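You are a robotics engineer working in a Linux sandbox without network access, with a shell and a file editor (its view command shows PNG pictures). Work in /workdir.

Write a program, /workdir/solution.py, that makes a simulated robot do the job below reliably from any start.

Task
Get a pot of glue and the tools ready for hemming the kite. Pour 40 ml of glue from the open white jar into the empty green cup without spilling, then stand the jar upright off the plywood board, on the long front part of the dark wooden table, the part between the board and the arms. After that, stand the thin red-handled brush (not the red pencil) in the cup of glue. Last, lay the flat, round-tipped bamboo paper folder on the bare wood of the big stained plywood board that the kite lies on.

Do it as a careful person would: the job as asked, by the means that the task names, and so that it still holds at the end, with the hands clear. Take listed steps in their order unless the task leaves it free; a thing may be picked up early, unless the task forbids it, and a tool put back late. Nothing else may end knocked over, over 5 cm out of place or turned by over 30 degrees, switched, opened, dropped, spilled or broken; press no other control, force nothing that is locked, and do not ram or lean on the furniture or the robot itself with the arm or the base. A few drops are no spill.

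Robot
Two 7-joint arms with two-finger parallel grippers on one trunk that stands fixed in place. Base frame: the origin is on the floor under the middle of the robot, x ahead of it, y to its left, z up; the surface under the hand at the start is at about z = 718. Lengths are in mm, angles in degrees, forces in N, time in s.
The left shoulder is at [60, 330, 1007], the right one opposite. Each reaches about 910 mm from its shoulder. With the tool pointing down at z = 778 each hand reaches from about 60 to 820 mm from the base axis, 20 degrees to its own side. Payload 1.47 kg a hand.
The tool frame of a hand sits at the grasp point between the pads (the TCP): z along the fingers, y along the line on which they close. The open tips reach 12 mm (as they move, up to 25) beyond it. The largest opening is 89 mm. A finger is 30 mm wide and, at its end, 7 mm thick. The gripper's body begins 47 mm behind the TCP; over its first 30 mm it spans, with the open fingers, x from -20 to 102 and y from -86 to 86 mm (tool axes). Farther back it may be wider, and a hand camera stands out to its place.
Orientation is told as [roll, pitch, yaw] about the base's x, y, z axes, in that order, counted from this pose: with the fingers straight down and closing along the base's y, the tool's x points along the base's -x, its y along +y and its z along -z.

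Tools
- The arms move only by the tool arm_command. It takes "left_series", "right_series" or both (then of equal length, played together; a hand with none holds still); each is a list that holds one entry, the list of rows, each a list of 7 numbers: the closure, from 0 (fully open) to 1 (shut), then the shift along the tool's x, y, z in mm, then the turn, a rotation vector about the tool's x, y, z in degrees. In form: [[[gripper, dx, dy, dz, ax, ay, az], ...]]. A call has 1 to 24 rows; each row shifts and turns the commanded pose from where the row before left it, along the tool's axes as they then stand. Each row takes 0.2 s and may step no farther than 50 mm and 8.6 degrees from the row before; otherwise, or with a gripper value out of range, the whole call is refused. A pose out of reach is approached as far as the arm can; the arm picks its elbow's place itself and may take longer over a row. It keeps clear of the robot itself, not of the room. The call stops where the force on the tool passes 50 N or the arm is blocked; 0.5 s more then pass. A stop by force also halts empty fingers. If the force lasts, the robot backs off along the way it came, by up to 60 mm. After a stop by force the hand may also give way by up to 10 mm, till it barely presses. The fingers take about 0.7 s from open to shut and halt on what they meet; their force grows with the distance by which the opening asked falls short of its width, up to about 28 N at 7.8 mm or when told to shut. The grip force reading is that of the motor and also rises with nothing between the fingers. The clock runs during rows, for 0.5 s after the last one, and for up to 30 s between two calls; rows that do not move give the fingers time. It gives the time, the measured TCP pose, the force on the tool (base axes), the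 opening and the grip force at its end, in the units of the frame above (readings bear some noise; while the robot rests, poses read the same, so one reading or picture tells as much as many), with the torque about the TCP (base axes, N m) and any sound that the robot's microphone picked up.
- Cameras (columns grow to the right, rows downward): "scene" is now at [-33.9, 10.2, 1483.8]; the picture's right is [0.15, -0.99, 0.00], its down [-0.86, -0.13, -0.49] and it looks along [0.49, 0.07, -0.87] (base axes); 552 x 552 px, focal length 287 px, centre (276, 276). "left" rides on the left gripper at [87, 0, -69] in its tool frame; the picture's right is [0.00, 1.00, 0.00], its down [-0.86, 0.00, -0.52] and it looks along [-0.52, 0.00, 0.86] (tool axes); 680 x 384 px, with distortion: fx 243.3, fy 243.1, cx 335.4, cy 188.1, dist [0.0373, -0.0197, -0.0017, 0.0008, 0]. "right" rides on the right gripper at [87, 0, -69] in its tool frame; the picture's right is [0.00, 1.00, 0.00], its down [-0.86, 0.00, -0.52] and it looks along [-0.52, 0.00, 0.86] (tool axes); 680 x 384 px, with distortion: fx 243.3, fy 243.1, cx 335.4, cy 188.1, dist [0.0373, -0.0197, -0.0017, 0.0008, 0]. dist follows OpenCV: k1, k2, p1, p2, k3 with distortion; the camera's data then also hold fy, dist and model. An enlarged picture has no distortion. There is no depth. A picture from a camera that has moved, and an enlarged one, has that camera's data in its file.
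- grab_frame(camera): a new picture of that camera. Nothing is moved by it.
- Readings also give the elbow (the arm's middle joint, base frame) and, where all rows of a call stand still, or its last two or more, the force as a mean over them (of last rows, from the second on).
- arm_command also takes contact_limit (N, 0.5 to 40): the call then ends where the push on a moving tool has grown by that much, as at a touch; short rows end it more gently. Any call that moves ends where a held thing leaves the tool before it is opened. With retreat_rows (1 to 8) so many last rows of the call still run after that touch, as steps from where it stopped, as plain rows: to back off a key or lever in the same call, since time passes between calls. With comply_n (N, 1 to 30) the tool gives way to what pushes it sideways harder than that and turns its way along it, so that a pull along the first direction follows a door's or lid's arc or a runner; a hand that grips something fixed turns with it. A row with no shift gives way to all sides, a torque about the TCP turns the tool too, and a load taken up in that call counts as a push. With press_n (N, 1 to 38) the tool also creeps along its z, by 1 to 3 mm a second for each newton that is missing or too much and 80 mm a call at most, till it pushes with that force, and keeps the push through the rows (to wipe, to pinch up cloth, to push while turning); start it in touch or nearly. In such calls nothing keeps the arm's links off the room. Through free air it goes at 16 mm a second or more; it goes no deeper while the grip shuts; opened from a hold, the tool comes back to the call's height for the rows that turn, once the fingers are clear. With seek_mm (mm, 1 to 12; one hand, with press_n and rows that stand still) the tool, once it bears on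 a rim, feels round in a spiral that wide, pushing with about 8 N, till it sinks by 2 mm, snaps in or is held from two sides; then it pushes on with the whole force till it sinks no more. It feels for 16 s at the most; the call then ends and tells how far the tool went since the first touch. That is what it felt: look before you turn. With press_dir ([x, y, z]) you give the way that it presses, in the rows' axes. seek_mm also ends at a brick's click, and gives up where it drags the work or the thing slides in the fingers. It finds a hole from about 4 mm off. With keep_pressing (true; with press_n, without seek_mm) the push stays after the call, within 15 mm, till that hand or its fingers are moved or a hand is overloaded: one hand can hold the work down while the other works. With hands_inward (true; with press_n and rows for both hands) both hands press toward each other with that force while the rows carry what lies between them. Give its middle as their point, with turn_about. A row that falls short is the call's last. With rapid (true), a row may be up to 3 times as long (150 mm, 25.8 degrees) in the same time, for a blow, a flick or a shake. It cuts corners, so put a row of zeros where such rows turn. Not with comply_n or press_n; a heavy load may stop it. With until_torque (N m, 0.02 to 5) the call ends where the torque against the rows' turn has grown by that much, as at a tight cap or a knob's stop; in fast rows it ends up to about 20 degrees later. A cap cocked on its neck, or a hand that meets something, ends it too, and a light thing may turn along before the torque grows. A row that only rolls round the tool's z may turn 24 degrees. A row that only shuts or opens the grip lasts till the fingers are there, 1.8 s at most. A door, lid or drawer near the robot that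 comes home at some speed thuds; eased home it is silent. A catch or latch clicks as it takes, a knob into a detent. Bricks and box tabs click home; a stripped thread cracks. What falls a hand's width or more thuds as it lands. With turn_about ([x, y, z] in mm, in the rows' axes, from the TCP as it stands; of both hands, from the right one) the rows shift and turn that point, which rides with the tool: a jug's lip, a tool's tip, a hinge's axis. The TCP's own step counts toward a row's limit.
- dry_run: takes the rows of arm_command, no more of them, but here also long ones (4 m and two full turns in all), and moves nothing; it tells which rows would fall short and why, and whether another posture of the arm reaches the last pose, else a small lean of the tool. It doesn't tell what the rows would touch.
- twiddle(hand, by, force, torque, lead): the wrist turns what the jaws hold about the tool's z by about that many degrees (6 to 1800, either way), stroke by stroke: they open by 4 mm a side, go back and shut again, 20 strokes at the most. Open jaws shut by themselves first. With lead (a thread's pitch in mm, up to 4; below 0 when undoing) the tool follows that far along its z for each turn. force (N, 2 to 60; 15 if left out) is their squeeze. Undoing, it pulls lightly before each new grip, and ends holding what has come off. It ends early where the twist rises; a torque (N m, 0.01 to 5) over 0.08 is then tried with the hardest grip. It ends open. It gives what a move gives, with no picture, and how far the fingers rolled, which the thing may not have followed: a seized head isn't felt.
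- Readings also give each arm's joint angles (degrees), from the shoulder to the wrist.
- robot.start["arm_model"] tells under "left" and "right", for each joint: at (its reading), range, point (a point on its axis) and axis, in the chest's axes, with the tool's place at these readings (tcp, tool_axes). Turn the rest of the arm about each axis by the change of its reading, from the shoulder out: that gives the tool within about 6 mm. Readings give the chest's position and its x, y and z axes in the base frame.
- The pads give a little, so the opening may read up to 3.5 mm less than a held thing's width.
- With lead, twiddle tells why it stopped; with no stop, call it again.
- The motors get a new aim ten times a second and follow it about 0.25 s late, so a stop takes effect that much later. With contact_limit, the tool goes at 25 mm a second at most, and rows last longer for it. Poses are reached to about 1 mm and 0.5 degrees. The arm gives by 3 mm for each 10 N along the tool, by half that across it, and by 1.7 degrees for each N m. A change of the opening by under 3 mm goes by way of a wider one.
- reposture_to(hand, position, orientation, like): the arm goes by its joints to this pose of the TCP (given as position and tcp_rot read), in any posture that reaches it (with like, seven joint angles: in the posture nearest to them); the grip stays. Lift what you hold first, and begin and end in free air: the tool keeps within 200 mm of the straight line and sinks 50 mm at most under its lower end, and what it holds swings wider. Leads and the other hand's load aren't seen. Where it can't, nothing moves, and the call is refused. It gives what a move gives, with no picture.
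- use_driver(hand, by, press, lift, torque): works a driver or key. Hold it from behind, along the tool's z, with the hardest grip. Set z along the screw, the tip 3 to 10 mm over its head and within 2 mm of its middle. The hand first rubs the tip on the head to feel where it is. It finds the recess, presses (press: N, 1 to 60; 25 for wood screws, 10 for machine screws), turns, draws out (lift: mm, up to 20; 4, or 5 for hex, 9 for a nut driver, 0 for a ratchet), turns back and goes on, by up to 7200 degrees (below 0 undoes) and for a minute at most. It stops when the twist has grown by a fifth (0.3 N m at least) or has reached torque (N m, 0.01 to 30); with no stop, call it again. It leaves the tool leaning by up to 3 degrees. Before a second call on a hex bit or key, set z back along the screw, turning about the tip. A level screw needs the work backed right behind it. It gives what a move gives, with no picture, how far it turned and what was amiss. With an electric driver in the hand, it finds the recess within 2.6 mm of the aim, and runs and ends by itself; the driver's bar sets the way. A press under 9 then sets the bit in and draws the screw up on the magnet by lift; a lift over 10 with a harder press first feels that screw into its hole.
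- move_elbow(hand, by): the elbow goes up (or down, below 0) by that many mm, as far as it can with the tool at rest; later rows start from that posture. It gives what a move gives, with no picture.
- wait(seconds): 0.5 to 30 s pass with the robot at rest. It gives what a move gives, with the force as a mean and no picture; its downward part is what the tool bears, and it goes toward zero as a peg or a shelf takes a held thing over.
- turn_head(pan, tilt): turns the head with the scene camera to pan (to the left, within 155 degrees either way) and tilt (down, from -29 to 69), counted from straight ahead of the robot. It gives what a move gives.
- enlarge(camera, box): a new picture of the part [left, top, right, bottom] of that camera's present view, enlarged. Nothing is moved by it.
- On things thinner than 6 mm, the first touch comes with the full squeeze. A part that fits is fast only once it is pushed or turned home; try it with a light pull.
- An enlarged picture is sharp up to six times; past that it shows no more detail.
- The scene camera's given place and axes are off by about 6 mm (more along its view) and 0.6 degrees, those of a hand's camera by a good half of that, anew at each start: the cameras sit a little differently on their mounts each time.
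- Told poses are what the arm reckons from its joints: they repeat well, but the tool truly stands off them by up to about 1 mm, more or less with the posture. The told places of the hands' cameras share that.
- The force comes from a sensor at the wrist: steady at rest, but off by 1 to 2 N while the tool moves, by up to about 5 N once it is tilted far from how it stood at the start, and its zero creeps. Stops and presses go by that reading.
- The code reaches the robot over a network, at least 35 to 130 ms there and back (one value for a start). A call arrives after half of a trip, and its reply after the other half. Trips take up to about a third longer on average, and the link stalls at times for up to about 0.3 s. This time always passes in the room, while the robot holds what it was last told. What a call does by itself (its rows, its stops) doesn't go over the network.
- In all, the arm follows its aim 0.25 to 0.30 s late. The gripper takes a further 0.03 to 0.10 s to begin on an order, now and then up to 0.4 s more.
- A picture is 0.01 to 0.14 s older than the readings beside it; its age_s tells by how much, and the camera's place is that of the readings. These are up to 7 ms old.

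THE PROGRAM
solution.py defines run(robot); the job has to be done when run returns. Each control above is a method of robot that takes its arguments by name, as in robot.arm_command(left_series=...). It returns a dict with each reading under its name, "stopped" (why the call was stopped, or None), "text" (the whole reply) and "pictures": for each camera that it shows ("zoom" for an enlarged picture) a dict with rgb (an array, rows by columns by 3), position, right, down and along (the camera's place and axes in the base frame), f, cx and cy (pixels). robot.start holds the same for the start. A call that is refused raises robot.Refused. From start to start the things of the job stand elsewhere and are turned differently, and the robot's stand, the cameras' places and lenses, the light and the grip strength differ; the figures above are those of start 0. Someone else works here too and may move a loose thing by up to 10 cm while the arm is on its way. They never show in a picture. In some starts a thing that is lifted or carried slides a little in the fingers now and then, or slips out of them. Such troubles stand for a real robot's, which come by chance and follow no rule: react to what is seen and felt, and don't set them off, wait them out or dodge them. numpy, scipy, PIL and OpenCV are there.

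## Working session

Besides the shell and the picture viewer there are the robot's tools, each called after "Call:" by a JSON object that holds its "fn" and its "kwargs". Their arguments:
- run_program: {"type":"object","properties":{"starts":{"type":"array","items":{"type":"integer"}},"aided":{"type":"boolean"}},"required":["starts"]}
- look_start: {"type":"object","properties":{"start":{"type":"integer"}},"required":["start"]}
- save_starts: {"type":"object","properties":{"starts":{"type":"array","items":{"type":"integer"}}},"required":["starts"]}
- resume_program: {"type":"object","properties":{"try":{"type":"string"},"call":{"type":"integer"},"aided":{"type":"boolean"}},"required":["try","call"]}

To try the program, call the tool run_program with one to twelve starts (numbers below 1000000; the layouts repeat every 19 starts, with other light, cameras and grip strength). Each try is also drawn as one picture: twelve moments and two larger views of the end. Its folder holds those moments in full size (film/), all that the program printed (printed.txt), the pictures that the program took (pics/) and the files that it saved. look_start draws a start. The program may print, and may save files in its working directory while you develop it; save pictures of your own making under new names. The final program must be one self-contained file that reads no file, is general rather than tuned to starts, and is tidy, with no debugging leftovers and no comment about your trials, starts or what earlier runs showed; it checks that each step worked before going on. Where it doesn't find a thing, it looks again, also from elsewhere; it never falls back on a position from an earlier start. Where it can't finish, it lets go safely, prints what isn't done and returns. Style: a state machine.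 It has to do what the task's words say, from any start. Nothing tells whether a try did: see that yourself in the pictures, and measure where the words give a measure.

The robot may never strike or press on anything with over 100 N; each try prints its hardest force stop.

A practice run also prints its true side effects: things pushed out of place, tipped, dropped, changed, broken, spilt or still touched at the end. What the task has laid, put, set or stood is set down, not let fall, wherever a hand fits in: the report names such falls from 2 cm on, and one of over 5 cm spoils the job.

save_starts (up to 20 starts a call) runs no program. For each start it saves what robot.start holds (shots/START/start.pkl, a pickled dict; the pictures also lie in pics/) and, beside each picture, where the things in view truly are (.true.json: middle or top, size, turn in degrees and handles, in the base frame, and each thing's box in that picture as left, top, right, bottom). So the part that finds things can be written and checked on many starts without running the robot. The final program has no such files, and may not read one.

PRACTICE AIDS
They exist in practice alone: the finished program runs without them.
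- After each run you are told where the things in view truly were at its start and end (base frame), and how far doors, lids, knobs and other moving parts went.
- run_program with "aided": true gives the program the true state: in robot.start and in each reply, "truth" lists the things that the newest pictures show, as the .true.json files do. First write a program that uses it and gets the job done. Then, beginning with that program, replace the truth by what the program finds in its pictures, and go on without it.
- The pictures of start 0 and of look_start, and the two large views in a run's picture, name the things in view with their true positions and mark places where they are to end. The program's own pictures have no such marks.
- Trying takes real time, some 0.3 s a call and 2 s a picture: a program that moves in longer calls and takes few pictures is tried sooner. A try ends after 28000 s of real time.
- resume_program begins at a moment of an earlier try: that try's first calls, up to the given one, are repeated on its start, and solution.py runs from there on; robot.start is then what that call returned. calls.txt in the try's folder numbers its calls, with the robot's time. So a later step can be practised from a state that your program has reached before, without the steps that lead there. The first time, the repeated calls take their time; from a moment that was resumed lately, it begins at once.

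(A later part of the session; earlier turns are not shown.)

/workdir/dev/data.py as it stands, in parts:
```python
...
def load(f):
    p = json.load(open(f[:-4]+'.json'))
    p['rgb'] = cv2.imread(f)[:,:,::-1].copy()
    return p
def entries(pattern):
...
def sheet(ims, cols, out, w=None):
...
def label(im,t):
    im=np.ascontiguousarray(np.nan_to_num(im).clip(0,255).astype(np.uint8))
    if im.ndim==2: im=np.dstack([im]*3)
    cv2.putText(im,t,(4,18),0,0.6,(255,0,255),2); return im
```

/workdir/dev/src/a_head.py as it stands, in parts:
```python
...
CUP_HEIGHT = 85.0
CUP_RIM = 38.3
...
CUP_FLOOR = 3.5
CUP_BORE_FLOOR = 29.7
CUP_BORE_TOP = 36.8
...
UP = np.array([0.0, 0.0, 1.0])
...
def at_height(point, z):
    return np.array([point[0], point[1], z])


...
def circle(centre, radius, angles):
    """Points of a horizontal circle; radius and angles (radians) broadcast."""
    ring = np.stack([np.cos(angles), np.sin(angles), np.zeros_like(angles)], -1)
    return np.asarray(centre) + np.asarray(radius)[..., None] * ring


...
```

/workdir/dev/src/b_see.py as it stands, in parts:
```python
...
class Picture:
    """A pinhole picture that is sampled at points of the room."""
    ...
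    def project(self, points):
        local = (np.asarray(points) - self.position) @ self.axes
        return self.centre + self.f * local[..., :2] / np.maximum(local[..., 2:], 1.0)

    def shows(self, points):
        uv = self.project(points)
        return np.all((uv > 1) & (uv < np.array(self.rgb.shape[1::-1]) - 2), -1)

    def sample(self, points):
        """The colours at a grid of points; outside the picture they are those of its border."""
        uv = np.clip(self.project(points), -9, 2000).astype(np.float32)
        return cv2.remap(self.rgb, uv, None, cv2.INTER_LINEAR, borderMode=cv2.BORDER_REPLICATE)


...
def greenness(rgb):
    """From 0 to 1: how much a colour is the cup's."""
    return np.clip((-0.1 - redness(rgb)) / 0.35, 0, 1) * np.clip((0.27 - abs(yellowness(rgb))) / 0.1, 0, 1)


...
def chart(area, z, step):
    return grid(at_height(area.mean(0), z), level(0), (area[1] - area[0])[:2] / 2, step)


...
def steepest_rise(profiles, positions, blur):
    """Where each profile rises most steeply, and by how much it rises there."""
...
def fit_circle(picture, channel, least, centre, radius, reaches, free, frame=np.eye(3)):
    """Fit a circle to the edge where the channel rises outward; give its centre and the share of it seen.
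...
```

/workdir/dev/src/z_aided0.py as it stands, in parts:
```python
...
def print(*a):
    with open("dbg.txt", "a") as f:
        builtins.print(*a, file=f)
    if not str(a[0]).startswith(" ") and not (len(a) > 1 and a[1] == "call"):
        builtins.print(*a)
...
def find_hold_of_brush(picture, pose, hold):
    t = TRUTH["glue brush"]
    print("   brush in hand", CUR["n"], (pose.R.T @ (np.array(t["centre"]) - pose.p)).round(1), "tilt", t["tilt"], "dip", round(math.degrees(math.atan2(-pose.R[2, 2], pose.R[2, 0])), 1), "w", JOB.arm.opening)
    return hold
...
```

```bash
cd /workdir; for s in 0 3 10 21; do echo == $s; grep -E "^  W|in hand|stop" runs/012_start$s/dbg.txt | cut -c1-220; done
cat > dev/s1.py <<'EOF'
import sys; sys.path.insert(0,'/workdir/dev')
from data import *
ims=[]
for e in entries(sys.argv[1]):
    if 'tag' in e:
        im=load(e['file'])['rgb']; s=260/max(im.shape[:2]); ims.append(label(cv2.resize(im,None,fx=s,fy=s,interpolation=cv2.INTER_AREA),e['tag']))
sheet(ims,7,'/workdir/pics/m.png')
EOF
python3 dev/s1.py 012_start0
```

```text
== 0
   jar in hand 18 [ 8.1 -0.7 -2. ] tilt 0 dip 21.8 w 65.5
   jar in hand 21 [ 8.2 -0.5 -2.4] tilt 0 dip 22.0 w 65.5
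   jar in hand 23 [ 8.9 -0.6 -1.6] tilt 55 dip 77.0 w 65.5
  W0 [0.09, 0.05, -1.57] [0.07, 0.06, -1.56]
   jar in hand 34 [ 8.3 -0.1 -2.2] tilt 85 dip 107.1 w 65.5
  W 85 [[0.23, 0.14, -1.61], [0.23, 0.11, -1.61], [0.21, 0.11, -1.61], [0.19, 0.14, -1.58], [0.17, 0.08, -1.63]] [0.15, 0.08, -1.59] t 62.3
   jar in hand 52 [ 8.1 -0.5 -2. ] tilt 90 dip 111.8 w 65.5
  W 90 [[0.23, -0.06, -1.45], [0.29, -0.02, -1.48], [0.24, -0.05, -1.49], [0.21, -0.07, -1.45], [0.24, -0.03, -1.41]] [0.16, -0.01, -1.39] t 88.5
   jar in hand 70 [ 8.5 -0.1 -1.6] tilt 93 dip 114.7 w 65.5
  W 93 [[0.22, 0.14, -1.41], [0.2, 0.16, -1.39], [0.2, 0.14, -1.41], [0.18, 0.2, -1.37], [0.18, 0.17, -1.38]] [0.2, 0.14, -1.42] t 115.1
   jar in hand 84 [ 8.6 -0.4 -1.8] tilt 63 dip 84.4 w 65.5
   jar in hand 86 [ 7.9 -0.5 -1.7] tilt 0 dip 21.7 w 65.5
   jar in hand 88 [ 7.8 -1.1 -2.1] tilt 0 dip 22.2 w 65.5
   stop 90 arm_command stopped in row 18 (right hand): the force on the tool changed by as much as was asked; the commanded pose now lies on the row's line, as far along as the tool got [[300.0, 529.9, 1080.2], [360.8, 2
== 3
   jar in hand 18 [ 9.7 -0.5 -1.9] tilt 0 dip 22.1 w 66.9
   jar in hand 21 [ 9.7  0.3 -2.2] tilt 0 dip 21.9 w 66.9
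   jar in hand 23 [ 9.3 -0.6 -2.2] tilt 55 dip 77.3 w 66.9
  W0 [0.6, 0.37, -2.01] [0.59, 0.42, -2.0]
   jar in hand 34 [ 9.9 -0.3 -1.8] tilt 85 dip 106.8 w 66.9
  W 85 [[0.64, 0.13, -1.5], [0.69, 0.22, -1.56], [0.61, 0.28, -1.61], [0.5, 0.22, -1.67], [0.55, 0.13, -1.69]] [0.61, 0.12, -1.67] t 63.8
   jar in hand 52 [ 9.3 -0.8 -1.6] tilt 90 dip 111.9 w 66.9
  W 90 [[0.78, 0.01, -1.6], [0.66, 0.06, -1.65], [0.7, 0.05, -1.7], [0.7, 0.02, -1.69], [0.69, -0.06, -1.7]] [0.62, 0.02, -1.67] t 90.3
   jar in hand 70 [ 9.5  0.1 -2.2] tilt 93 dip 114.7 w 66.9
  W 93 [[0.6, 0.1, -1.47], [0.67, 0.11, -1.44], [0.62, 0.13, -1.45], [0.66, 0.18, -1.43], [0.68, 0.23, -1.54]] [0.78, 0.19, -1.6] t 117.5
   jar in hand 84 [ 8.9 -0.2 -1.6] tilt 62 dip 84.3 w 66.9
   jar in hand 86 [ 8.6 -0.1 -2.1] tilt 0 dip 22.0 w 66.9
   jar in hand 88 [ 8.2  0.1 -2.2] tilt 0 dip 22.0 w 66.9
   stop 90 arm_command stopped in row 18 (right hand): the force on the tool changed by as much as was asked; the commanded pose now lies on the row's line, as far along as the tool got [[299.7, 530.0, 1080.1], [300.1, 3
== 10
   jar in hand 18 [ 9.1  1.4 -2.7] tilt 0 dip 22.2 w 66.0
   jar in hand 21 [ 9.1 -0.3 -1.9] tilt 1 dip 21.8 w 66.0
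   jar in hand 23 [ 8.4  0.4 -1.6] tilt 55 dip 76.9 w 66.0
  W0 [-0.09, -0.43, -1.62] [-0.09, -0.51, -1.56]
   jar in hand 34 [ 8.   0.  -0.4] tilt 85 dip 106.7 w 66.0
  W 85 [[-0.19, -0.77, -1.81], [-0.24, -0.67, -1.82], [-0.05, -0.59, -1.86], [0.0, -0.48, -2.0], [-0.06, -0.44, -2.0]] [-0.02, -0.5, -1.88] t 64.0
   jar in hand 52 [ 8.  -0.1 -0.2] tilt 90 dip 112.1 w 66.0
  W 90 [[0.11, -0.45, -1.77], [-0.07, -0.5, -1.8], [-0.04, -0.5, -1.7], [-0.11, -0.41, -1.52], [-0.11, -0.38, -1.55]] [-0.12, -0.65, -1.48] t 91.6
   jar in hand 70 [ 8.9 -0.2 -0.3] tilt 93 dip 114.9 w 66.0
  W 93 [[-0.17, -0.23, -1.61], [-0.22, -0.3, -1.73], [-0.27, -0.36, -1.73], [-0.34, -0.42, -1.72], [-0.33, -0.29, -1.61]] [-0.38, -0.24, -1.66] t 119.3
   jar in hand 84 [ 8.3 -0.1 -0.7] tilt 62 dip 84.1 w 66.0
   jar in hand 86 [ 9.7  0.3 -2.8] tilt 0 dip 21.9 w 66.0
   jar in hand 88 [ 8.4 -0.  -2.2] tilt 0 dip 22.0 w 66.0
   stop 90 arm_command stopped in row 18 (right hand): the force on the tool changed by as much as was asked; the commanded pose now lies on the row's line, as far along as the tool got [[299.9, 529.7, 1079.9], [419.5, 2
== 21
   jar in hand 18 [ 8.5  0.2 -2.6] tilt 0 dip 22.0 w 67.0
   jar in hand 21 [ 9.5  0.2 -1.9] tilt 0 dip 22.1 w 67.0
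   jar in hand 23 [ 9.1 -0.3 -2.6] tilt 55 dip 77.1 w 67.0
  W0 [-0.29, -0.27, -1.66] [-0.39, -0.26, -1.67]
   jar in hand 34 [ 8.1  0.4 -2.7] tilt 85 dip 106.7 w 67.0
  W 85 [[-0.3, -0.23, -1.33], [-0.32, -0.25, -1.33], [-0.28, -0.24, -1.28], [-0.28, -0.22, -1.24], [-0.3, -0.24, -1.24]] [-0.35, -0.18, -1.18] t 65.2
   jar in hand 52 [ 8.6  0.  -3.1] tilt 90 dip 112.3 w 67.0
  W 90 [[-0.49, -0.19, -1.25], [-0.44, -0.18, -1.22], [-0.44, -0.18, -1.18], [-0.46, -0.11, -1.18], [-0.5, -0.09, -1.18]] [-0.52, -0.09, -1.19] t 92.5
   jar in hand 70 [ 8.1 -0.1 -2.4] tilt 93 dip 115.3 w 67.0
  W 93 [[-0.38, -0.02, -1.11], [-0.34, 0.0, -1.1], [-0.37, 0.07, -1.12], [-0.31, 0.1, -1.14], [-0.27, 0.1, -1.13]] [-0.34, 0.07, -1.17] t 120.4
   jar in hand 84 [ 8.6 -0.2 -2.8] tilt 62 dip 84.2 w 67.0
   jar in hand 86 [ 9.  -0.2 -2.1] tilt 0 dip 21.5 w 67.0
   jar in hand 88 [ 8.9 -0.3 -2.5] tilt 0 dip 22.2 w 67.0
   stop 90 arm_command stopped in row 18 (right hand): the force on the tool changed by as much as was asked; the commanded pose now lies on the row's line, as far along as the tool got [[300.0, 529.7, 1080.0], [479.9, 1
```

View /workdir/pics/m.png

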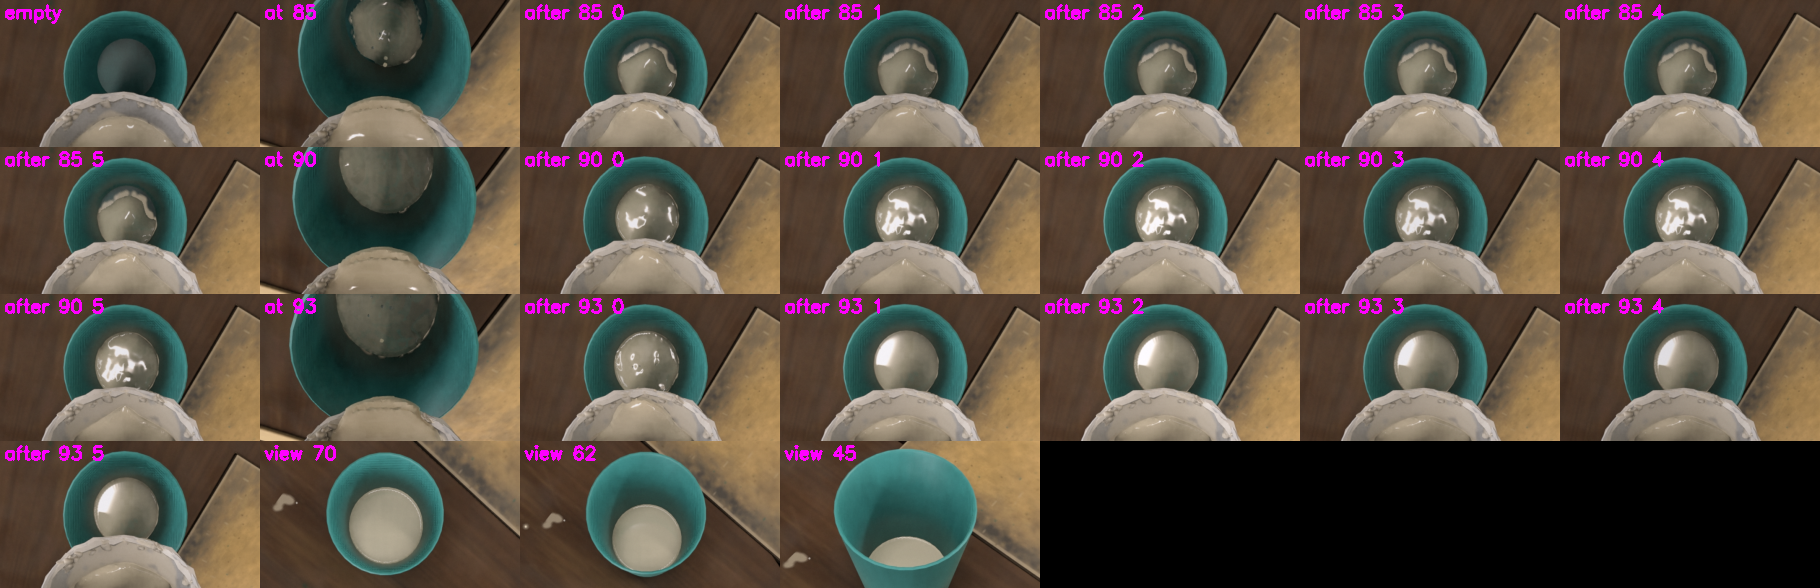

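```bash
cd /workdir; cat > dev/lv.py <<'EOF'
import sys, time; sys.path.insert(0,'/workdir/dev')
from data import *
exec(''.join(open('/workdir/dev/src/'+n+'.py').read() for n in ('a_head','b_see')))
def bore(z):
    return CUP_BORE_FLOOR + (z - CUP_FLOOR) * (CUP_BORE_TOP - CUP_BORE_FLOOR) / (CUP_HEIGHT - CUP_FLOOR)
def wall(foot, z, angles):
    return circle(foot, bore(z), angles) + z[..., None] * UP
def glue_ml(picture, rim, dbg=None, sigma=0.25, tag=''):
    foot = rim - CUP_HEIGHT * UP
    angles = np.linspace(0, 2 * math.pi, 90, endpoint=False)
    heights = np.arange(-6, 40, 0.25)
    points = wall(foot, *np.meshgrid(heights, angles))
    rgb = picture.sample(points)
    edge, rise = steepest_rise(-np.log(rgb[...,0]+15), heights, 4)
    found = wall(foot, edge, angles)
    sight = picture.position - found
    through = found + sight * ((CUP_HEIGHT - edge) / sight[:, 2])[:, None]
    outward = circle(np.zeros(3), 1.0, angles)
    slant = 0.087 - np.sum(sight * outward, 1) / sight[:, 2]
    good = (rise > 0.12) & (np.linalg.norm(through - rim, axis=1) < CUP_BORE_TOP - 2) & picture.shows(found) & (slant > 0.1) & (edge>-4) & (edge<38)
    if good.sum() < 12: return None
    def misfit(v):
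        return np.r_[((edge - v[0]) * slant - outward[:, :2] @ v[1:])[good], ]
    def full(v):
        r = misfit(v)/0.3
        return np.r_[np.sign(r)*np.sqrt(np.log1p(r*r))/3, v[1:]/sigma]
    v = least_squares(full, [np.median(edge[good]), 0, 0]).x
    z = v[0]
    ml = math.pi * bore((z + CUP_FLOOR) / 2) ** 2 * (z - CUP_FLOOR) / 1000
    if dbg is not None:
        im = picture.rgb.astype(np.uint8).copy()
        for P, g in zip(picture.project(found), good):
            if g: cv2.circle(im, tuple(int(round(c)) for c in P), 1, (255, 0, 0), -1)
        for P in picture.project(circle(rim, CUP_RIM, angles)): cv2.circle(im, tuple(int(round(c)) for c in P), 1, (255, 0, 255), -1)
        dbg.append(label(im, f'{tag} {ml:.1f}'))
    return f'ml {ml:5.1f} z {z:5.1f} d {v[1]:5.2f} {v[2]:5.2f} n {good.sum()} rise {np.median(rise[good]):.2f} mad {np.median(abs(misfit(v))):.2f}'
if __name__=='__main__':
    ims=[]
    for e in entries(sys.argv[1]):
        if 'tag' not in e or e['tag'][-2:] in (' 2',' 3',' 4'): continue
        p=Picture(load(e['file']))
        rim,share=fit_circle(p, lambda rgb: -greenness(rgb), 0.35, at_height(e['truth']['cup']['centre'],803.), CUP_RIM, (9, 5, 3), True)
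        print(e['run'][4:], f"{e['tag']:11s}", f'{rim[2]:.1f} {share:.2f}', glue_ml(p,rim,ims if e['tag'] in ('empty','after 90 5','after 93 5','view 70','view 45') else None, tag=e['tag']))
    sheet(ims,5,'/workdir/pics/m.png',1900)
EOF
python3 dev/lv.py '012*'
```

```text
start0 empty       805.0 0.63 ml   2.9 z   4.5 d -0.20 -0.21 n 86 rise 0.32 mad 0.11
start0 at 85       803.6 0.46 ml   3.5 z   4.7 d  0.09  0.03 n 37 rise 0.53 mad 1.18
start0 after 85 0  805.0 0.62 ml   8.4 z   6.5 d  0.07 -0.08 n 68 rise 0.22 mad 0.42
start0 after 85 1  805.0 0.63 ml   9.0 z   6.7 d -0.00 -0.16 n 73 rise 0.19 mad 0.66
start0 after 85 5  805.0 0.63 ml   9.3 z   6.8 d  0.03 -0.15 n 74 rise 0.19 mad 0.69
start0 at 90       803.4 0.47 ml  37.2 z  16.4 d -0.01 -0.06 n 50 rise 0.58 mad 0.68
start0 after 90 0  805.0 0.63 ml  28.4 z  13.4 d -0.04 -0.19 n 70 rise 0.32 mad 0.61
start0 after 90 1  804.9 0.63 ml  33.9 z  15.3 d -0.06 -0.24 n 80 rise 0.26 mad 0.63
start0 after 90 5  804.9 0.63 ml  34.0 z  15.4 d -0.06 -0.26 n 80 rise 0.25 mad 0.63
start0 at 93       803.3 0.49 ml  44.7 z  18.9 d  0.01 -0.05 n 51 rise 0.57 mad 0.51
start0 after 93 0  804.9 0.63 ml  39.7 z  17.3 d -0.13 -0.24 n 83 rise 0.33 mad 0.39
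start0 after 93 1  804.8 0.63 ml  40.1 z  17.4 d -0.12 -0.21 n 78 rise 0.34 mad 0.11
start0 after 93 5  804.8 0.63 ml  40.9 z  17.7 d -0.12 -0.21 n 78 rise 0.28 mad 0.12
start0 view 70     808.1 1.00 ml  39.6 z  17.2 d -0.21  0.20 n 73 rise 0.41 mad 0.07
start0 view 62     807.0 0.97 ml  41.0 z  17.7 d -0.13  0.22 n 59 rise 0.63 mad 0.09
start0 view 45     806.7 0.72 ml  41.9 z  18.0 d -0.05  0.06 n 30 rise 1.06 mad 0.08
start10 empty       808.8 0.49 ml   2.7 z   4.5 d -0.12  0.20 n 86 rise 0.54 mad 0.12
start10 at 85       806.7 0.42 ml   9.3 z   6.8 d  0.00 -0.03 n 42 rise 0.62 mad 0.57
start10 after 85 0  808.6 0.49 ml   3.9 z   4.9 d -0.06  0.02 n 72 rise 0.29 mad 0.23
start10 after 85 1  808.7 0.49 ml   4.9 z   5.3 d -0.06 -0.03 n 81 rise 0.30 mad 0.39
start10 after 85 5  808.7 0.49 ml   5.2 z   5.4 d -0.04 -0.03 n 82 rise 0.30 mad 0.39
start10 at 90       806.0 0.43 ml  36.6 z  16.2 d  0.07 -0.03 n 47 rise 0.65 mad 0.46
start10 after 90 0  808.5 0.49 ml  32.6 z  14.9 d  0.10 -0.23 n 85 rise 0.37 mad 0.36
start10 after 90 1  808.5 0.49 ml  35.1 z  15.7 d  0.08 -0.21 n 80 rise 0.36 mad 0.40
start10 after 90 5  808.5 0.49 ml  35.2 z  15.8 d  0.08 -0.21 n 83 rise 0.36 mad 0.41
start10 at 93       806.2 0.43 ml  47.3 z  19.8 d  0.13  0.03 n 46 rise 0.65 mad 0.44
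start10 after 93 0  808.6 0.49 ml  43.0 z  18.4 d  0.09 -0.15 n 83 rise 0.37 mad 0.19
start10 after 93 1  808.6 0.49 ml  44.2 z  18.8 d  0.08 -0.11 n 81 rise 0.39 mad 0.17
start10 after 93 5  808.6 0.49 ml  44.3 z  18.8 d  0.08 -0.12 n 81 rise 0.40 mad 0.17
start10 view 70     812.5 0.98 ml  40.3 z  17.5 d  0.35 -0.10 n 71 rise 0.45 mad 0.25
start10 view 62     811.5 0.87 ml  42.5 z  18.2 d  0.25 -0.17 n 59 rise 0.69 mad 0.39
start10 view 45     811.5 0.57 ml  47.2 z  19.8 d  0.05 -0.07 n 30 rise 1.05 mad 0.68
start21 empty       804.8 0.62 ml   3.1 z   4.6 d -0.14  0.12 n 85 rise 0.33 mad 0.11
start21 at 85       803.2 0.44 ml  14.6 z   8.7 d  0.05 -0.01 n 42 rise 0.57 mad 0.58
start21 after 85 0  804.9 0.64 ml  19.0 z  10.2 d -0.01 -0.15 n 71 rise 0.22 mad 0.62
start21 after 85 1  805.0 0.63 ml  12.2 z   7.8 d -0.19 -0.14 n 72 rise 0.25 mad 0.50
start21 after 85 5  805.0 0.63 ml  11.7 z   7.7 d -0.16 -0.13 n 77 rise 0.25 mad 0.61
start21 at 90       802.9 0.47 ml  33.8 z  15.3 d  0.04 -0.03 n 49 rise 0.63 mad 0.56
start21 after 90 0  804.9 0.64 ml  31.9 z  14.6 d -0.08 -0.20 n 86 rise 0.34 mad 0.43
start21 after 90 1  804.9 0.62 ml  33.3 z  15.1 d -0.05 -0.19 n 84 rise 0.32 mad 0.23
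start21 after 90 5  804.9 0.62 ml  34.9 z  15.7 d -0.01 -0.20 n 87 rise 0.35 mad 0.23
start21 at 93       802.8 0.47 ml  43.3 z  18.5 d -0.04 -0.06 n 48 rise 0.68 mad 0.37
start21 after 93 0  804.9 0.63 ml  41.6 z  17.9 d -0.11 -0.17 n 82 rise 0.35 mad 0.25
start21 after 93 1  804.8 0.62 ml  42.3 z  18.1 d -0.08 -0.13 n 87 rise 0.34 mad 0.20
start21 after 93 5  804.8 0.62 ml  42.3 z  18.1 d -0.08 -0.13 n 87 rise 0.34 mad 0.19
start21 view 70     808.6 0.97 ml  38.3 z  16.8 d  0.12  0.21 n 71 rise 0.41 mad 0.12
start21 view 62     807.8 0.91 ml  41.2 z  17.8 d  0.06  0.11 n 59 rise 0.58 mad 0.19
start21 view 45     808.4 0.61 ml  40.2 z  17.4 d -0.01  0.02 n 29 rise 1.03 mad 0.16
start3 empty       807.9 0.63 ml   2.3 z   4.3 d  0.22  0.26 n 89 rise 0.48 mad 0.13
start3 at 85       806.6 0.47 ml   5.0 z   5.3 d  0.01 -0.02 n 37 rise 0.89 mad 0.96
start3 after 85 0  807.8 0.63 ml   3.2 z   4.6 d  0.07  0.15 n 63 rise 0.31 mad 0.19
start3 after 85 1  807.8 0.63 ml   7.1 z   6.1 d -0.05  0.06 n 75 rise 0.28 mad 0.27
start3 after 85 5  807.8 0.63 ml   7.0 z   6.0 d -0.04  0.05 n 77 rise 0.29 mad 0.31
start3 at 90       806.5 0.49 ml  29.4 z  13.8 d  0.00 -0.06 n 54 rise 0.66 mad 0.91
start3 after 90 0  807.8 0.63 ml  26.6 z  12.8 d -0.05  0.01 n 81 rise 0.37 mad 0.28
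start3 after 90 1  807.8 0.63 ml  29.8 z  13.9 d -0.00 -0.03 n 81 rise 0.39 mad 0.28
start3 after 90 5  807.8 0.63 ml  29.8 z  13.9 d -0.00 -0.03 n 81 rise 0.39 mad 0.28
start3 at 93       806.2 0.49 ml  42.6 z  18.2 d -0.06 -0.08 n 49 rise 0.69 mad 0.48
start3 after 93 0  807.9 0.63 ml  40.4 z  17.5 d  0.09 -0.01 n 81 rise 0.40 mad 0.36
start3 after 93 1  807.9 0.63 ml  41.2 z  17.8 d  0.12  0.01 n 82 rise 0.39 mad 0.37
start3 after 93 5  807.9 0.63 ml  41.2 z  17.8 d  0.11  0.02 n 83 rise 0.40 mad 0.31
start3 view 70     811.1 1.00 ml  38.4 z  16.8 d  0.26 -0.19 n 74 rise 0.44 mad 0.33
start3 view 62     809.4 1.00 ml  39.5 z  17.2 d  0.17 -0.17 n 58 rise 0.71 mad 0.43
start3 view 45     808.8 0.72 ml  37.9 z  16.7 d  0.00 -0.01 n 31 rise 1.01 mad 1.03
```

View /workdir/pics/m.png

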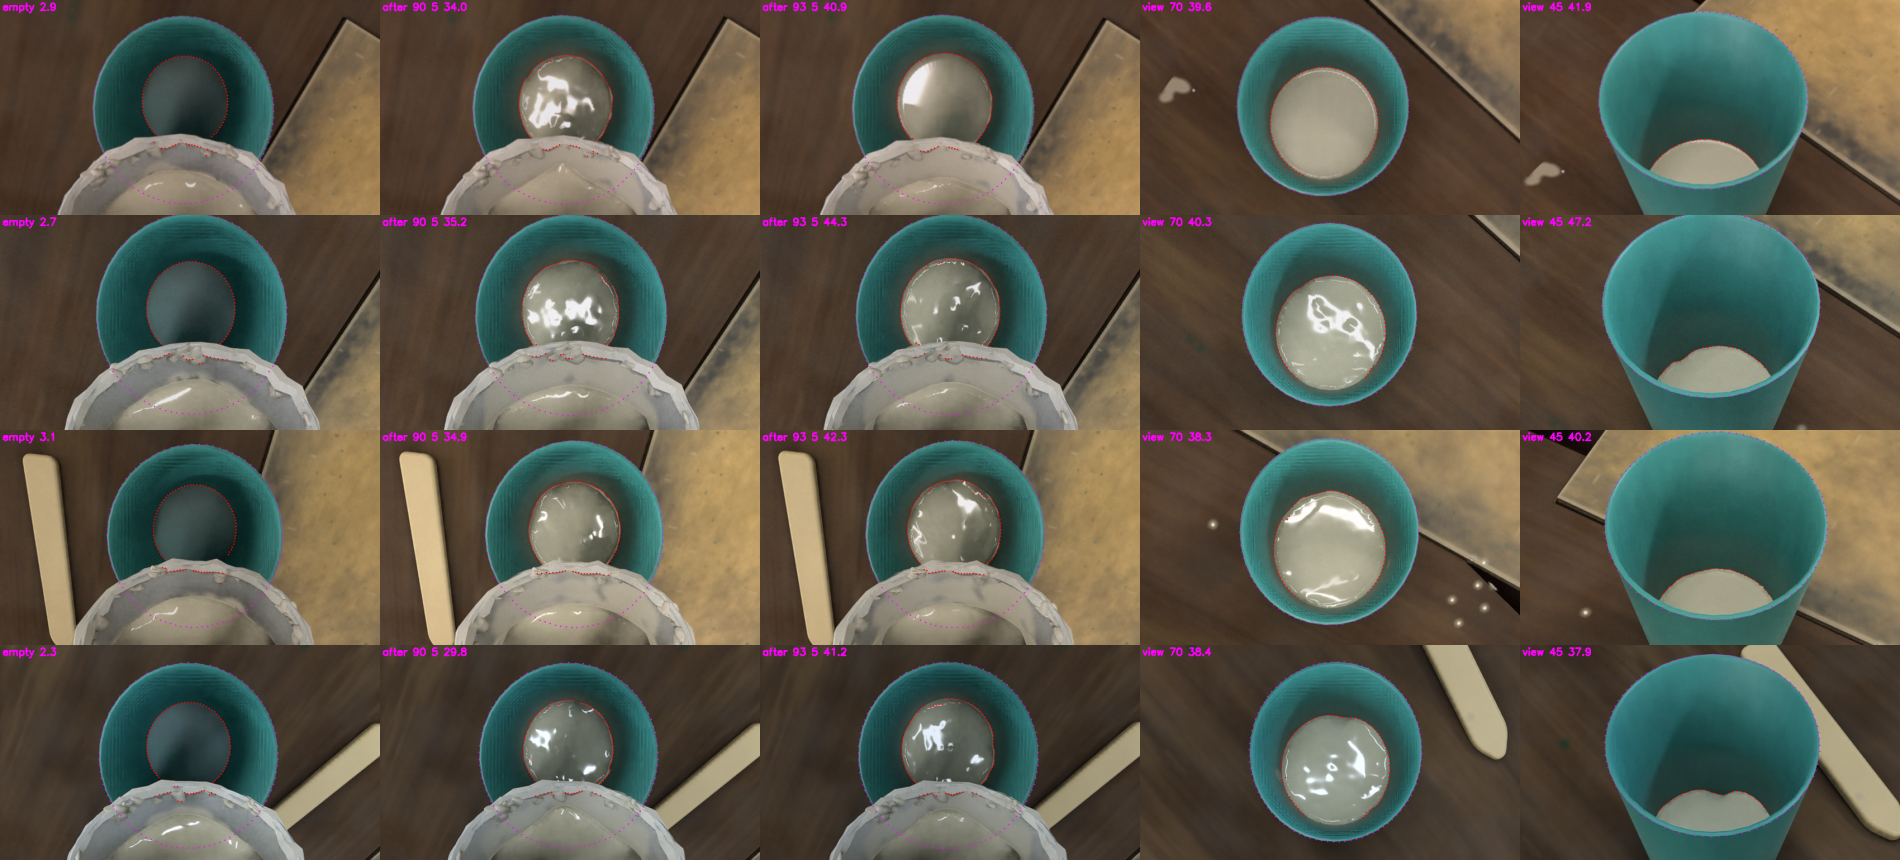

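```bash
cd /workdir; cat > dev/s2.py <<'EOF'
import sys; sys.path.insert(0,'/workdir/dev')
from data import *
ims=[]
for pat,ns in (('012_start0',None),('012_start10',None),('010_start25',None),('010_start30',None)):
  L=[e for e in entries(pat) if e['held']=='jar' and 'tag' not in e and e['camera']!='scene']
  sel=[]
  for e in L:
    p=load(e['file']); m=np.array(e['p'])+np.array(e['R'])@[50,0,-20]; d=m-p['position']; v=p['cy']+p['f']*(d@p['down'])/(d@p['along'])
    if v<p['rgb'].shape[0]*0.8: sel.append((e,p))
  for e,p in (sel[:1]+sel[2:4]+sel[5:8] if pat<'011' or 1 else sel):
    im=p['rgb']; s=310/max(im.shape[:2]); t=e['truth']['jar']
    c=(np.array(e['R']).T@(np.array(t['centre'])-e['p'])).round().astype(int)
    ims.append(label(cv2.resize(im,None,fx=s,fy=s,interpolation=cv2.INTER_AREA),f"{e['n']} t{t['tilt']} {c}"))
  while len(ims)%6: ims.append(np.zeros((5,5,3)))
sheet(ims,6,'/workdir/pics/m.png')
EOF
python3 dev/s2.py; grep -h "jar in hand" runs/010_start{25,30,36}/dbg.txt
```

```text
   jar in hand 18 [3.1 0.4 1.5] tilt 0 dip 22.2 w 66.9
   jar in hand 21 [4.4 0.5 0.4] tilt 0 dip 22.2 w 66.9
   jar in hand 23 [3.3 0.2 1.1] tilt 55 dip 77.2 w 66.4
   jar in hand 28 [ 2.4 -0.   2.7] tilt 1 dip 22.1 w 66.4
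   jar in hand 30 [3.3 0.3 2.3] tilt 1 dip 22.1 w 66.4
   jar in hand 18 [ 3.1  0.7 -0. ] tilt 0 dip 22.1 w 66.7
   jar in hand 21 [-11.3   0.6   4.9] tilt 0 dip 22.0 w 66.7
   jar in hand 23 [-11.3  -0.    3.9] tilt 55 dip 77.4 w 66.0
   jar in hand 28 [-12.    0.4   6. ] tilt 3 dip 22.1 w 65.5
   jar in hand 30 [-11.8   0.2   6. ] tilt 3 dip 21.9 w 65.5
   jar in hand 18 [4.2 0.6 0.6] tilt 0 dip 22.0 w 66.8
   jar in hand 40 [ 3.7  0.2 -0.4] tilt 0 dip 22.0 w 65.6
   jar in hand 43 [-10.4   0.2   5.9] tilt 0 dip 22.3 w 65.6
   jar in hand 45 [-19.2  -0.5   7.9] tilt 48 dip 76.9 w 65.6
   jar in hand 50 [-19.    0.2   7.7] tilt 7 dip 21.8 w 65.6
   jar in hand 52 [-22.3  -0.3   9. ] tilt 10 dip 21.9 w 65.6
   jar in hand 64 [-21.1  -0.1   6.3] tilt 1 dip 22.1 w 65.6
   jar in hand 66 [-22.2   0.1   6.6] tilt 1 dip 22.1 w 65.6
   jar in hand 78 [-22.1   0.1   6.4] tilt 1 dip 22.0 w 65.6
   jar in hand 80 [-24.8  -0.6   7.3] tilt 3 dip 22.0 w 65.6
   jar in hand 92 [-26.3   0.6   5.8] tilt 3 dip 22.0 w 65.6
   jar in hand 94 [-25.8  -0.1   5.6] tilt 3 dip 22.0 w 65.6
```

View /workdir/pics/m.png

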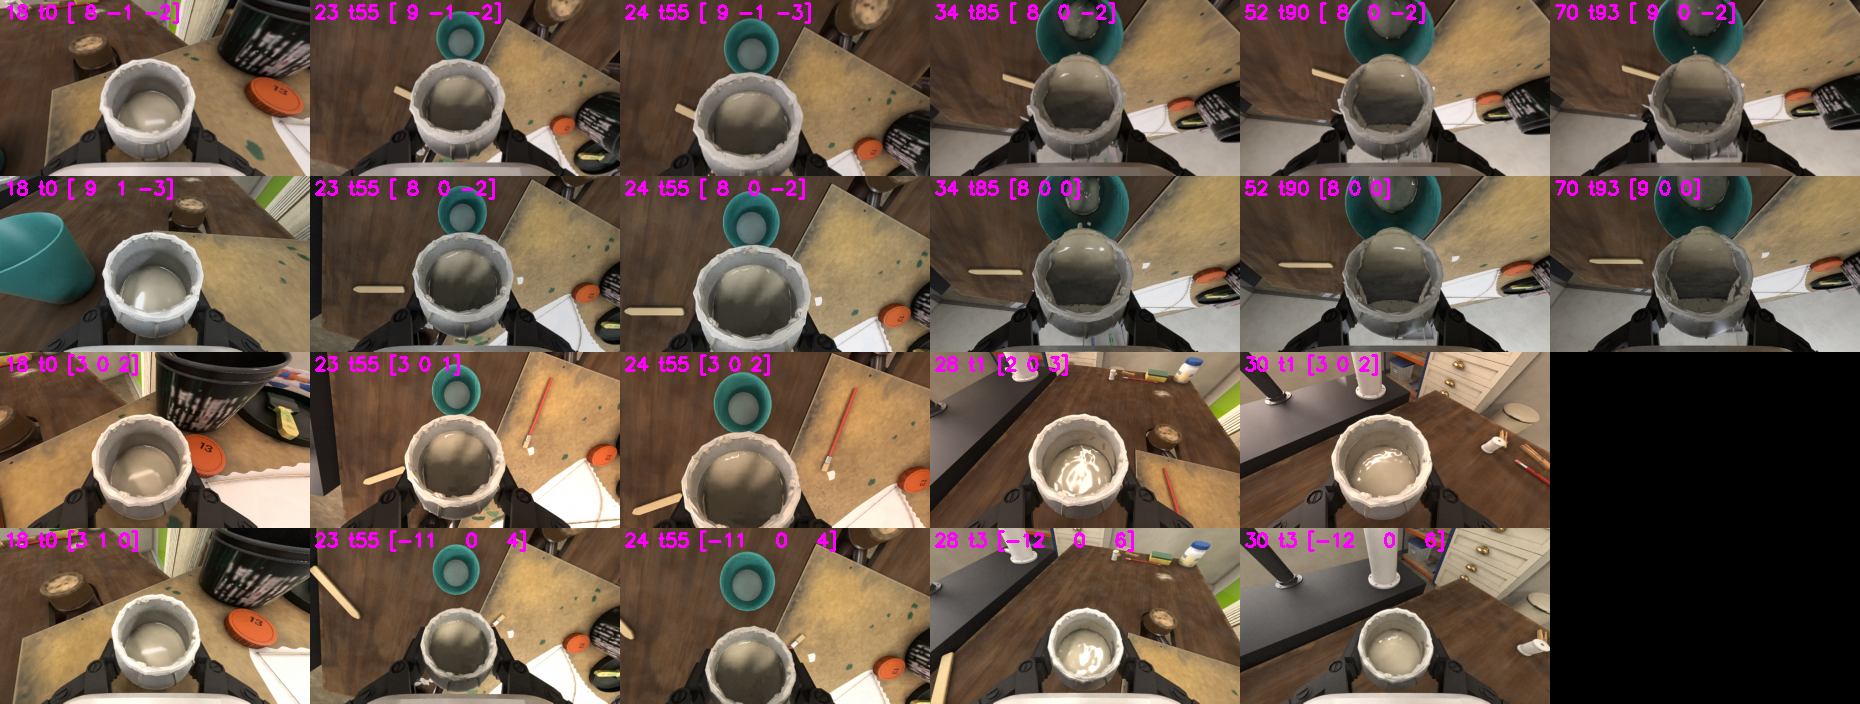

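```bash
cd /workdir; cat > dev/s3.py <<'EOF'
import sys; sys.path.insert(0,'/workdir/dev')
from data import *
ims=[]
for pat in ('010_start20','010_start25','010_start30','010_start36','010_start33'):
  L=[e for e in entries(pat) if e['held']=='brush' and e['camera']!='scene'][:5]
  for e in L:
    im=load(e['file'])['rgb']; s=380/max(im.shape[:2]); t=e['truth']['brush']
    c=(np.array(e['R']).T@(np.array(t['centre'])-e['p'])).round().astype(int) if t else None
    ims.append(label(cv2.resize(im,None,fx=s,fy=s,interpolation=cv2.INTER_AREA),f"{e['n']} t{t and t['tilt']} {c}"))
  while len(ims)%5: ims.append(np.zeros((5,5,3)))
sheet(ims,5,'/workdir/pics/m.png')
EOF
python3 dev/s3.py; grep -H "brush in hand" runs/010_start*/dbg.txt | cut -c10-  | awk '{printf "%s | ", $0; if (NR%3==0) print ""}' | sed 's/dbg.txt://g; s/brush in hand//g'
```

```text
start20/    57 [-51.4  -0.4  23.3] tilt 2 dip 89.9 w 6.7 | start20/    62 [-51.1  -0.5  22.7] tilt 76 dip 13.9 w 6.7 | start20/    65 [-51.4  -0.8  23.4] tilt 63 dip 26.9 w 6.7 | 
start21/    57 [-50.6  -0.4  21.9] tilt 2 dip 90.0 w 6.8 | start21/    62 [-51.1   0.1  23.5] tilt 76 dip 13.8 w 6.8 | start21/    65 [-51.   -0.6  24. ] tilt 63 dip 26.8 w 6.8 | 
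start23/    57 [-49.1  -0.2  22.9] tilt 4 dip 90.2 w 6.6 | start23/    62 [-49.5  -0.6  20.4] tilt 77 dip 14.0 w 6.6 | start23/    65 [-50.   -0.1  18.9] tilt 66 dip 27.0 w 6.6 | 
start24/    57 [-51.3   0.5  21.6] tilt 3 dip 89.9 w 6.7 | start24/    62 [-51.6  -1.6  23.5] tilt 76 dip 14.1 w 6.7 | start24/    65 [-51.2  -0.9  23.1] tilt 63 dip 26.9 w 6.7 | 
start25/    57 [-49.1   0.3  21.6] tilt 3 dip 90.0 w 6.7 | start25/    62 [-50.3  -0.1  21.8] tilt 76 dip 14.0 w 6.7 | start25/    65 [-49.6  -0.   21.6] tilt 63 dip 26.9 w 6.7 | 
start26/    57 [-52.   -0.2  21.8] tilt 1 dip 89.6 w 6.8 | start26/    62 [-52.5   0.   22.5] tilt 76 dip 14.1 w 6.8 | start26/    65 [-51.3   0.3  22.1] tilt 63 dip 26.8 w 6.8 | 
start28/    57 [-49.8  -0.2  22.3] tilt 4 dip 90.1 w 6.8 | start28/    62 [-49.8  -0.3  24. ] tilt 78 dip 14.0 w 6.8 | start28/    65 [-50.1   0.2  23. ] tilt 65 dip 27.2 w 6.8 | 
start30/    57 [-51.4  -0.5  21.4] tilt 4 dip 90.0 w 6.9 | start30/    62 [-51.1  -0.5  24.4] tilt 76 dip 13.9 w 6.9 | start30/    65 [-51.    0.7  22.9] tilt 63 dip 27.1 w 6.9 | 
start32/    77 [-49.3   0.6  22. ] tilt 6 dip 90.1 w 6.7 | start32/    82 [-49.5  -0.1  23.2] tilt 77 dip 13.7 w 6.7 | start32/    85 [-49.8  -0.2  21.8] tilt 64 dip 27.3 w 6.7 | 
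start33/    57 [-50.5   0.1  20.9] tilt 1 dip 90.0 w 6.8 | start33/    62 [-50.    0.8  20.8] tilt 76 dip 14.2 w 6.8 | start33/    65 [-49.9   0.8  20.8] tilt 63 dip 26.9 w 6.8 | 
start37/    57 [-51.8  -0.5  18.1] tilt 6 dip 89.8 w 6.7 | start37/    62 [-50.4  -0.2  22.6] tilt 76 dip 13.8 w 6.7 | start37/    65 [-50.4   0.5  23.2] tilt 63 dip 27.0 w 6.7 | 
```

View /workdir/pics/m.png

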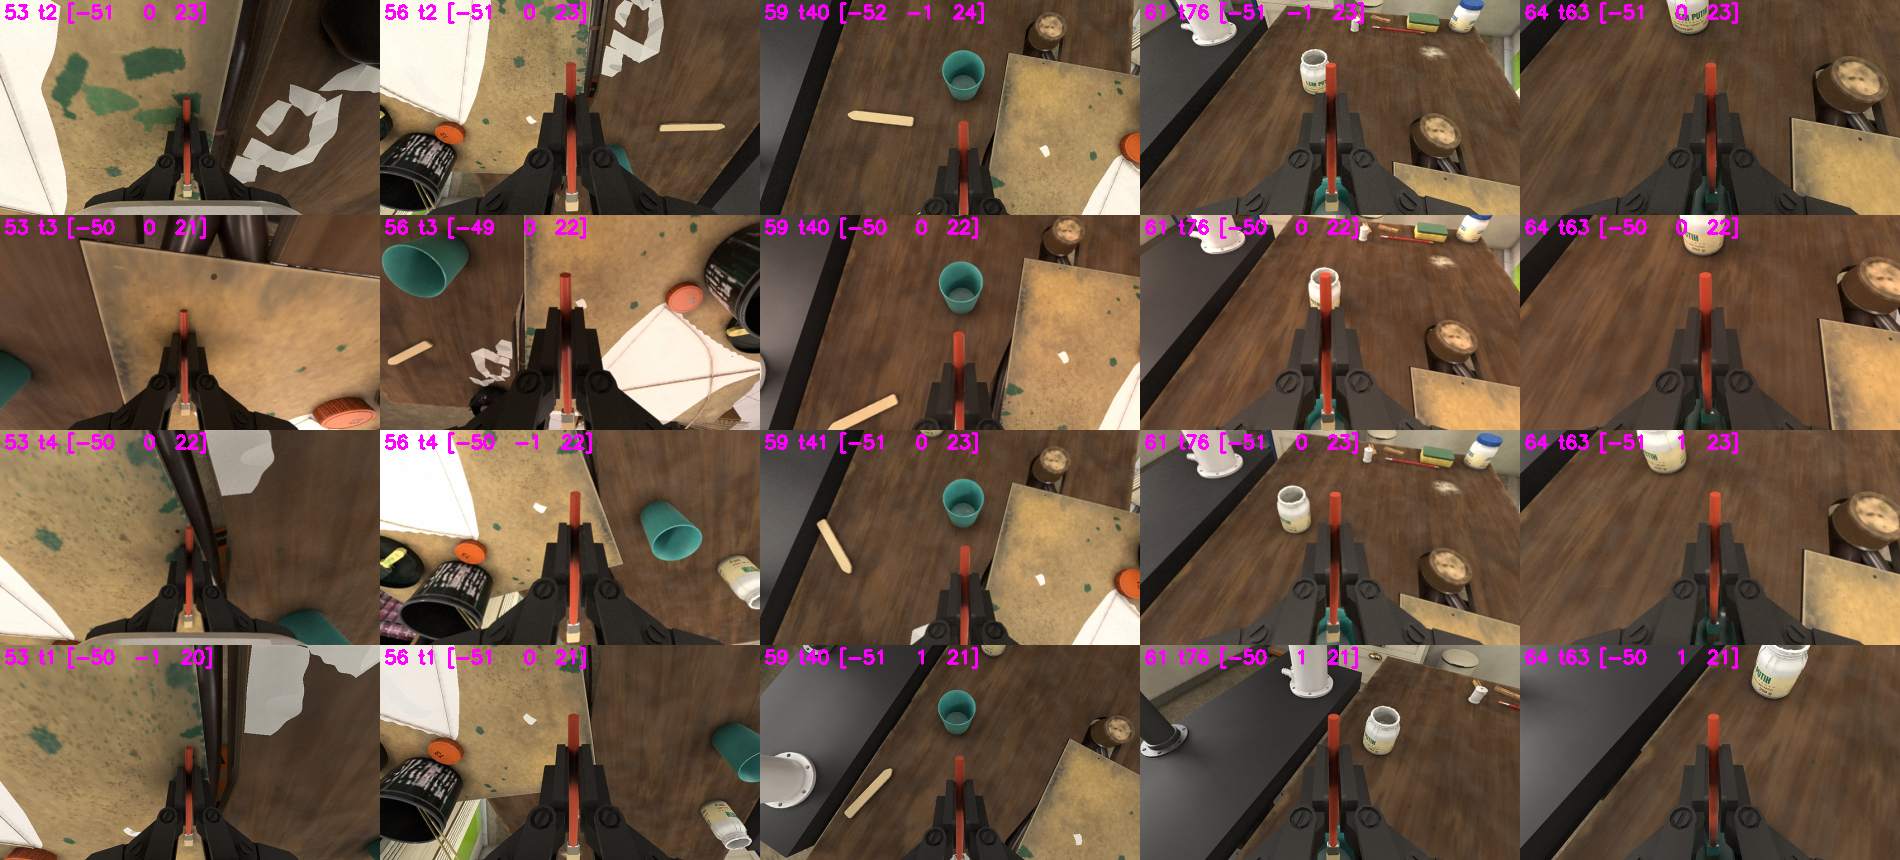

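```bash
cd /workdir; cat > dev/s4.py <<'EOF'
import sys; sys.path.insert(0,'/workdir/dev')
from data import *
exec(''.join(open('/workdir/dev/src/'+n+'.py').read() for n in ('a_head','b_see')))
ims=[]
for pat in ('010_start20','010_start25','010_start30','010_start33'):
  L=[e for e in entries(pat) if e['camera']=='scene' and e['state']=='SURVEY' and e['k']==1 and e['done']==3]
  e=L[-1]; p=Picture(load(e['file']))
  pts=chart(np.array([[150,-720,0],[1000,480,0.]]),720,1.3)
  ims.append(label(p.sample(pts)[::-1,::-1],pat+' yb %d'%e['truth']['board']['top'][1]))
sheet(ims,2,'/workdir/pics/m.png')
EOF
python3 dev/s4.py
```

```text
(no output)
```

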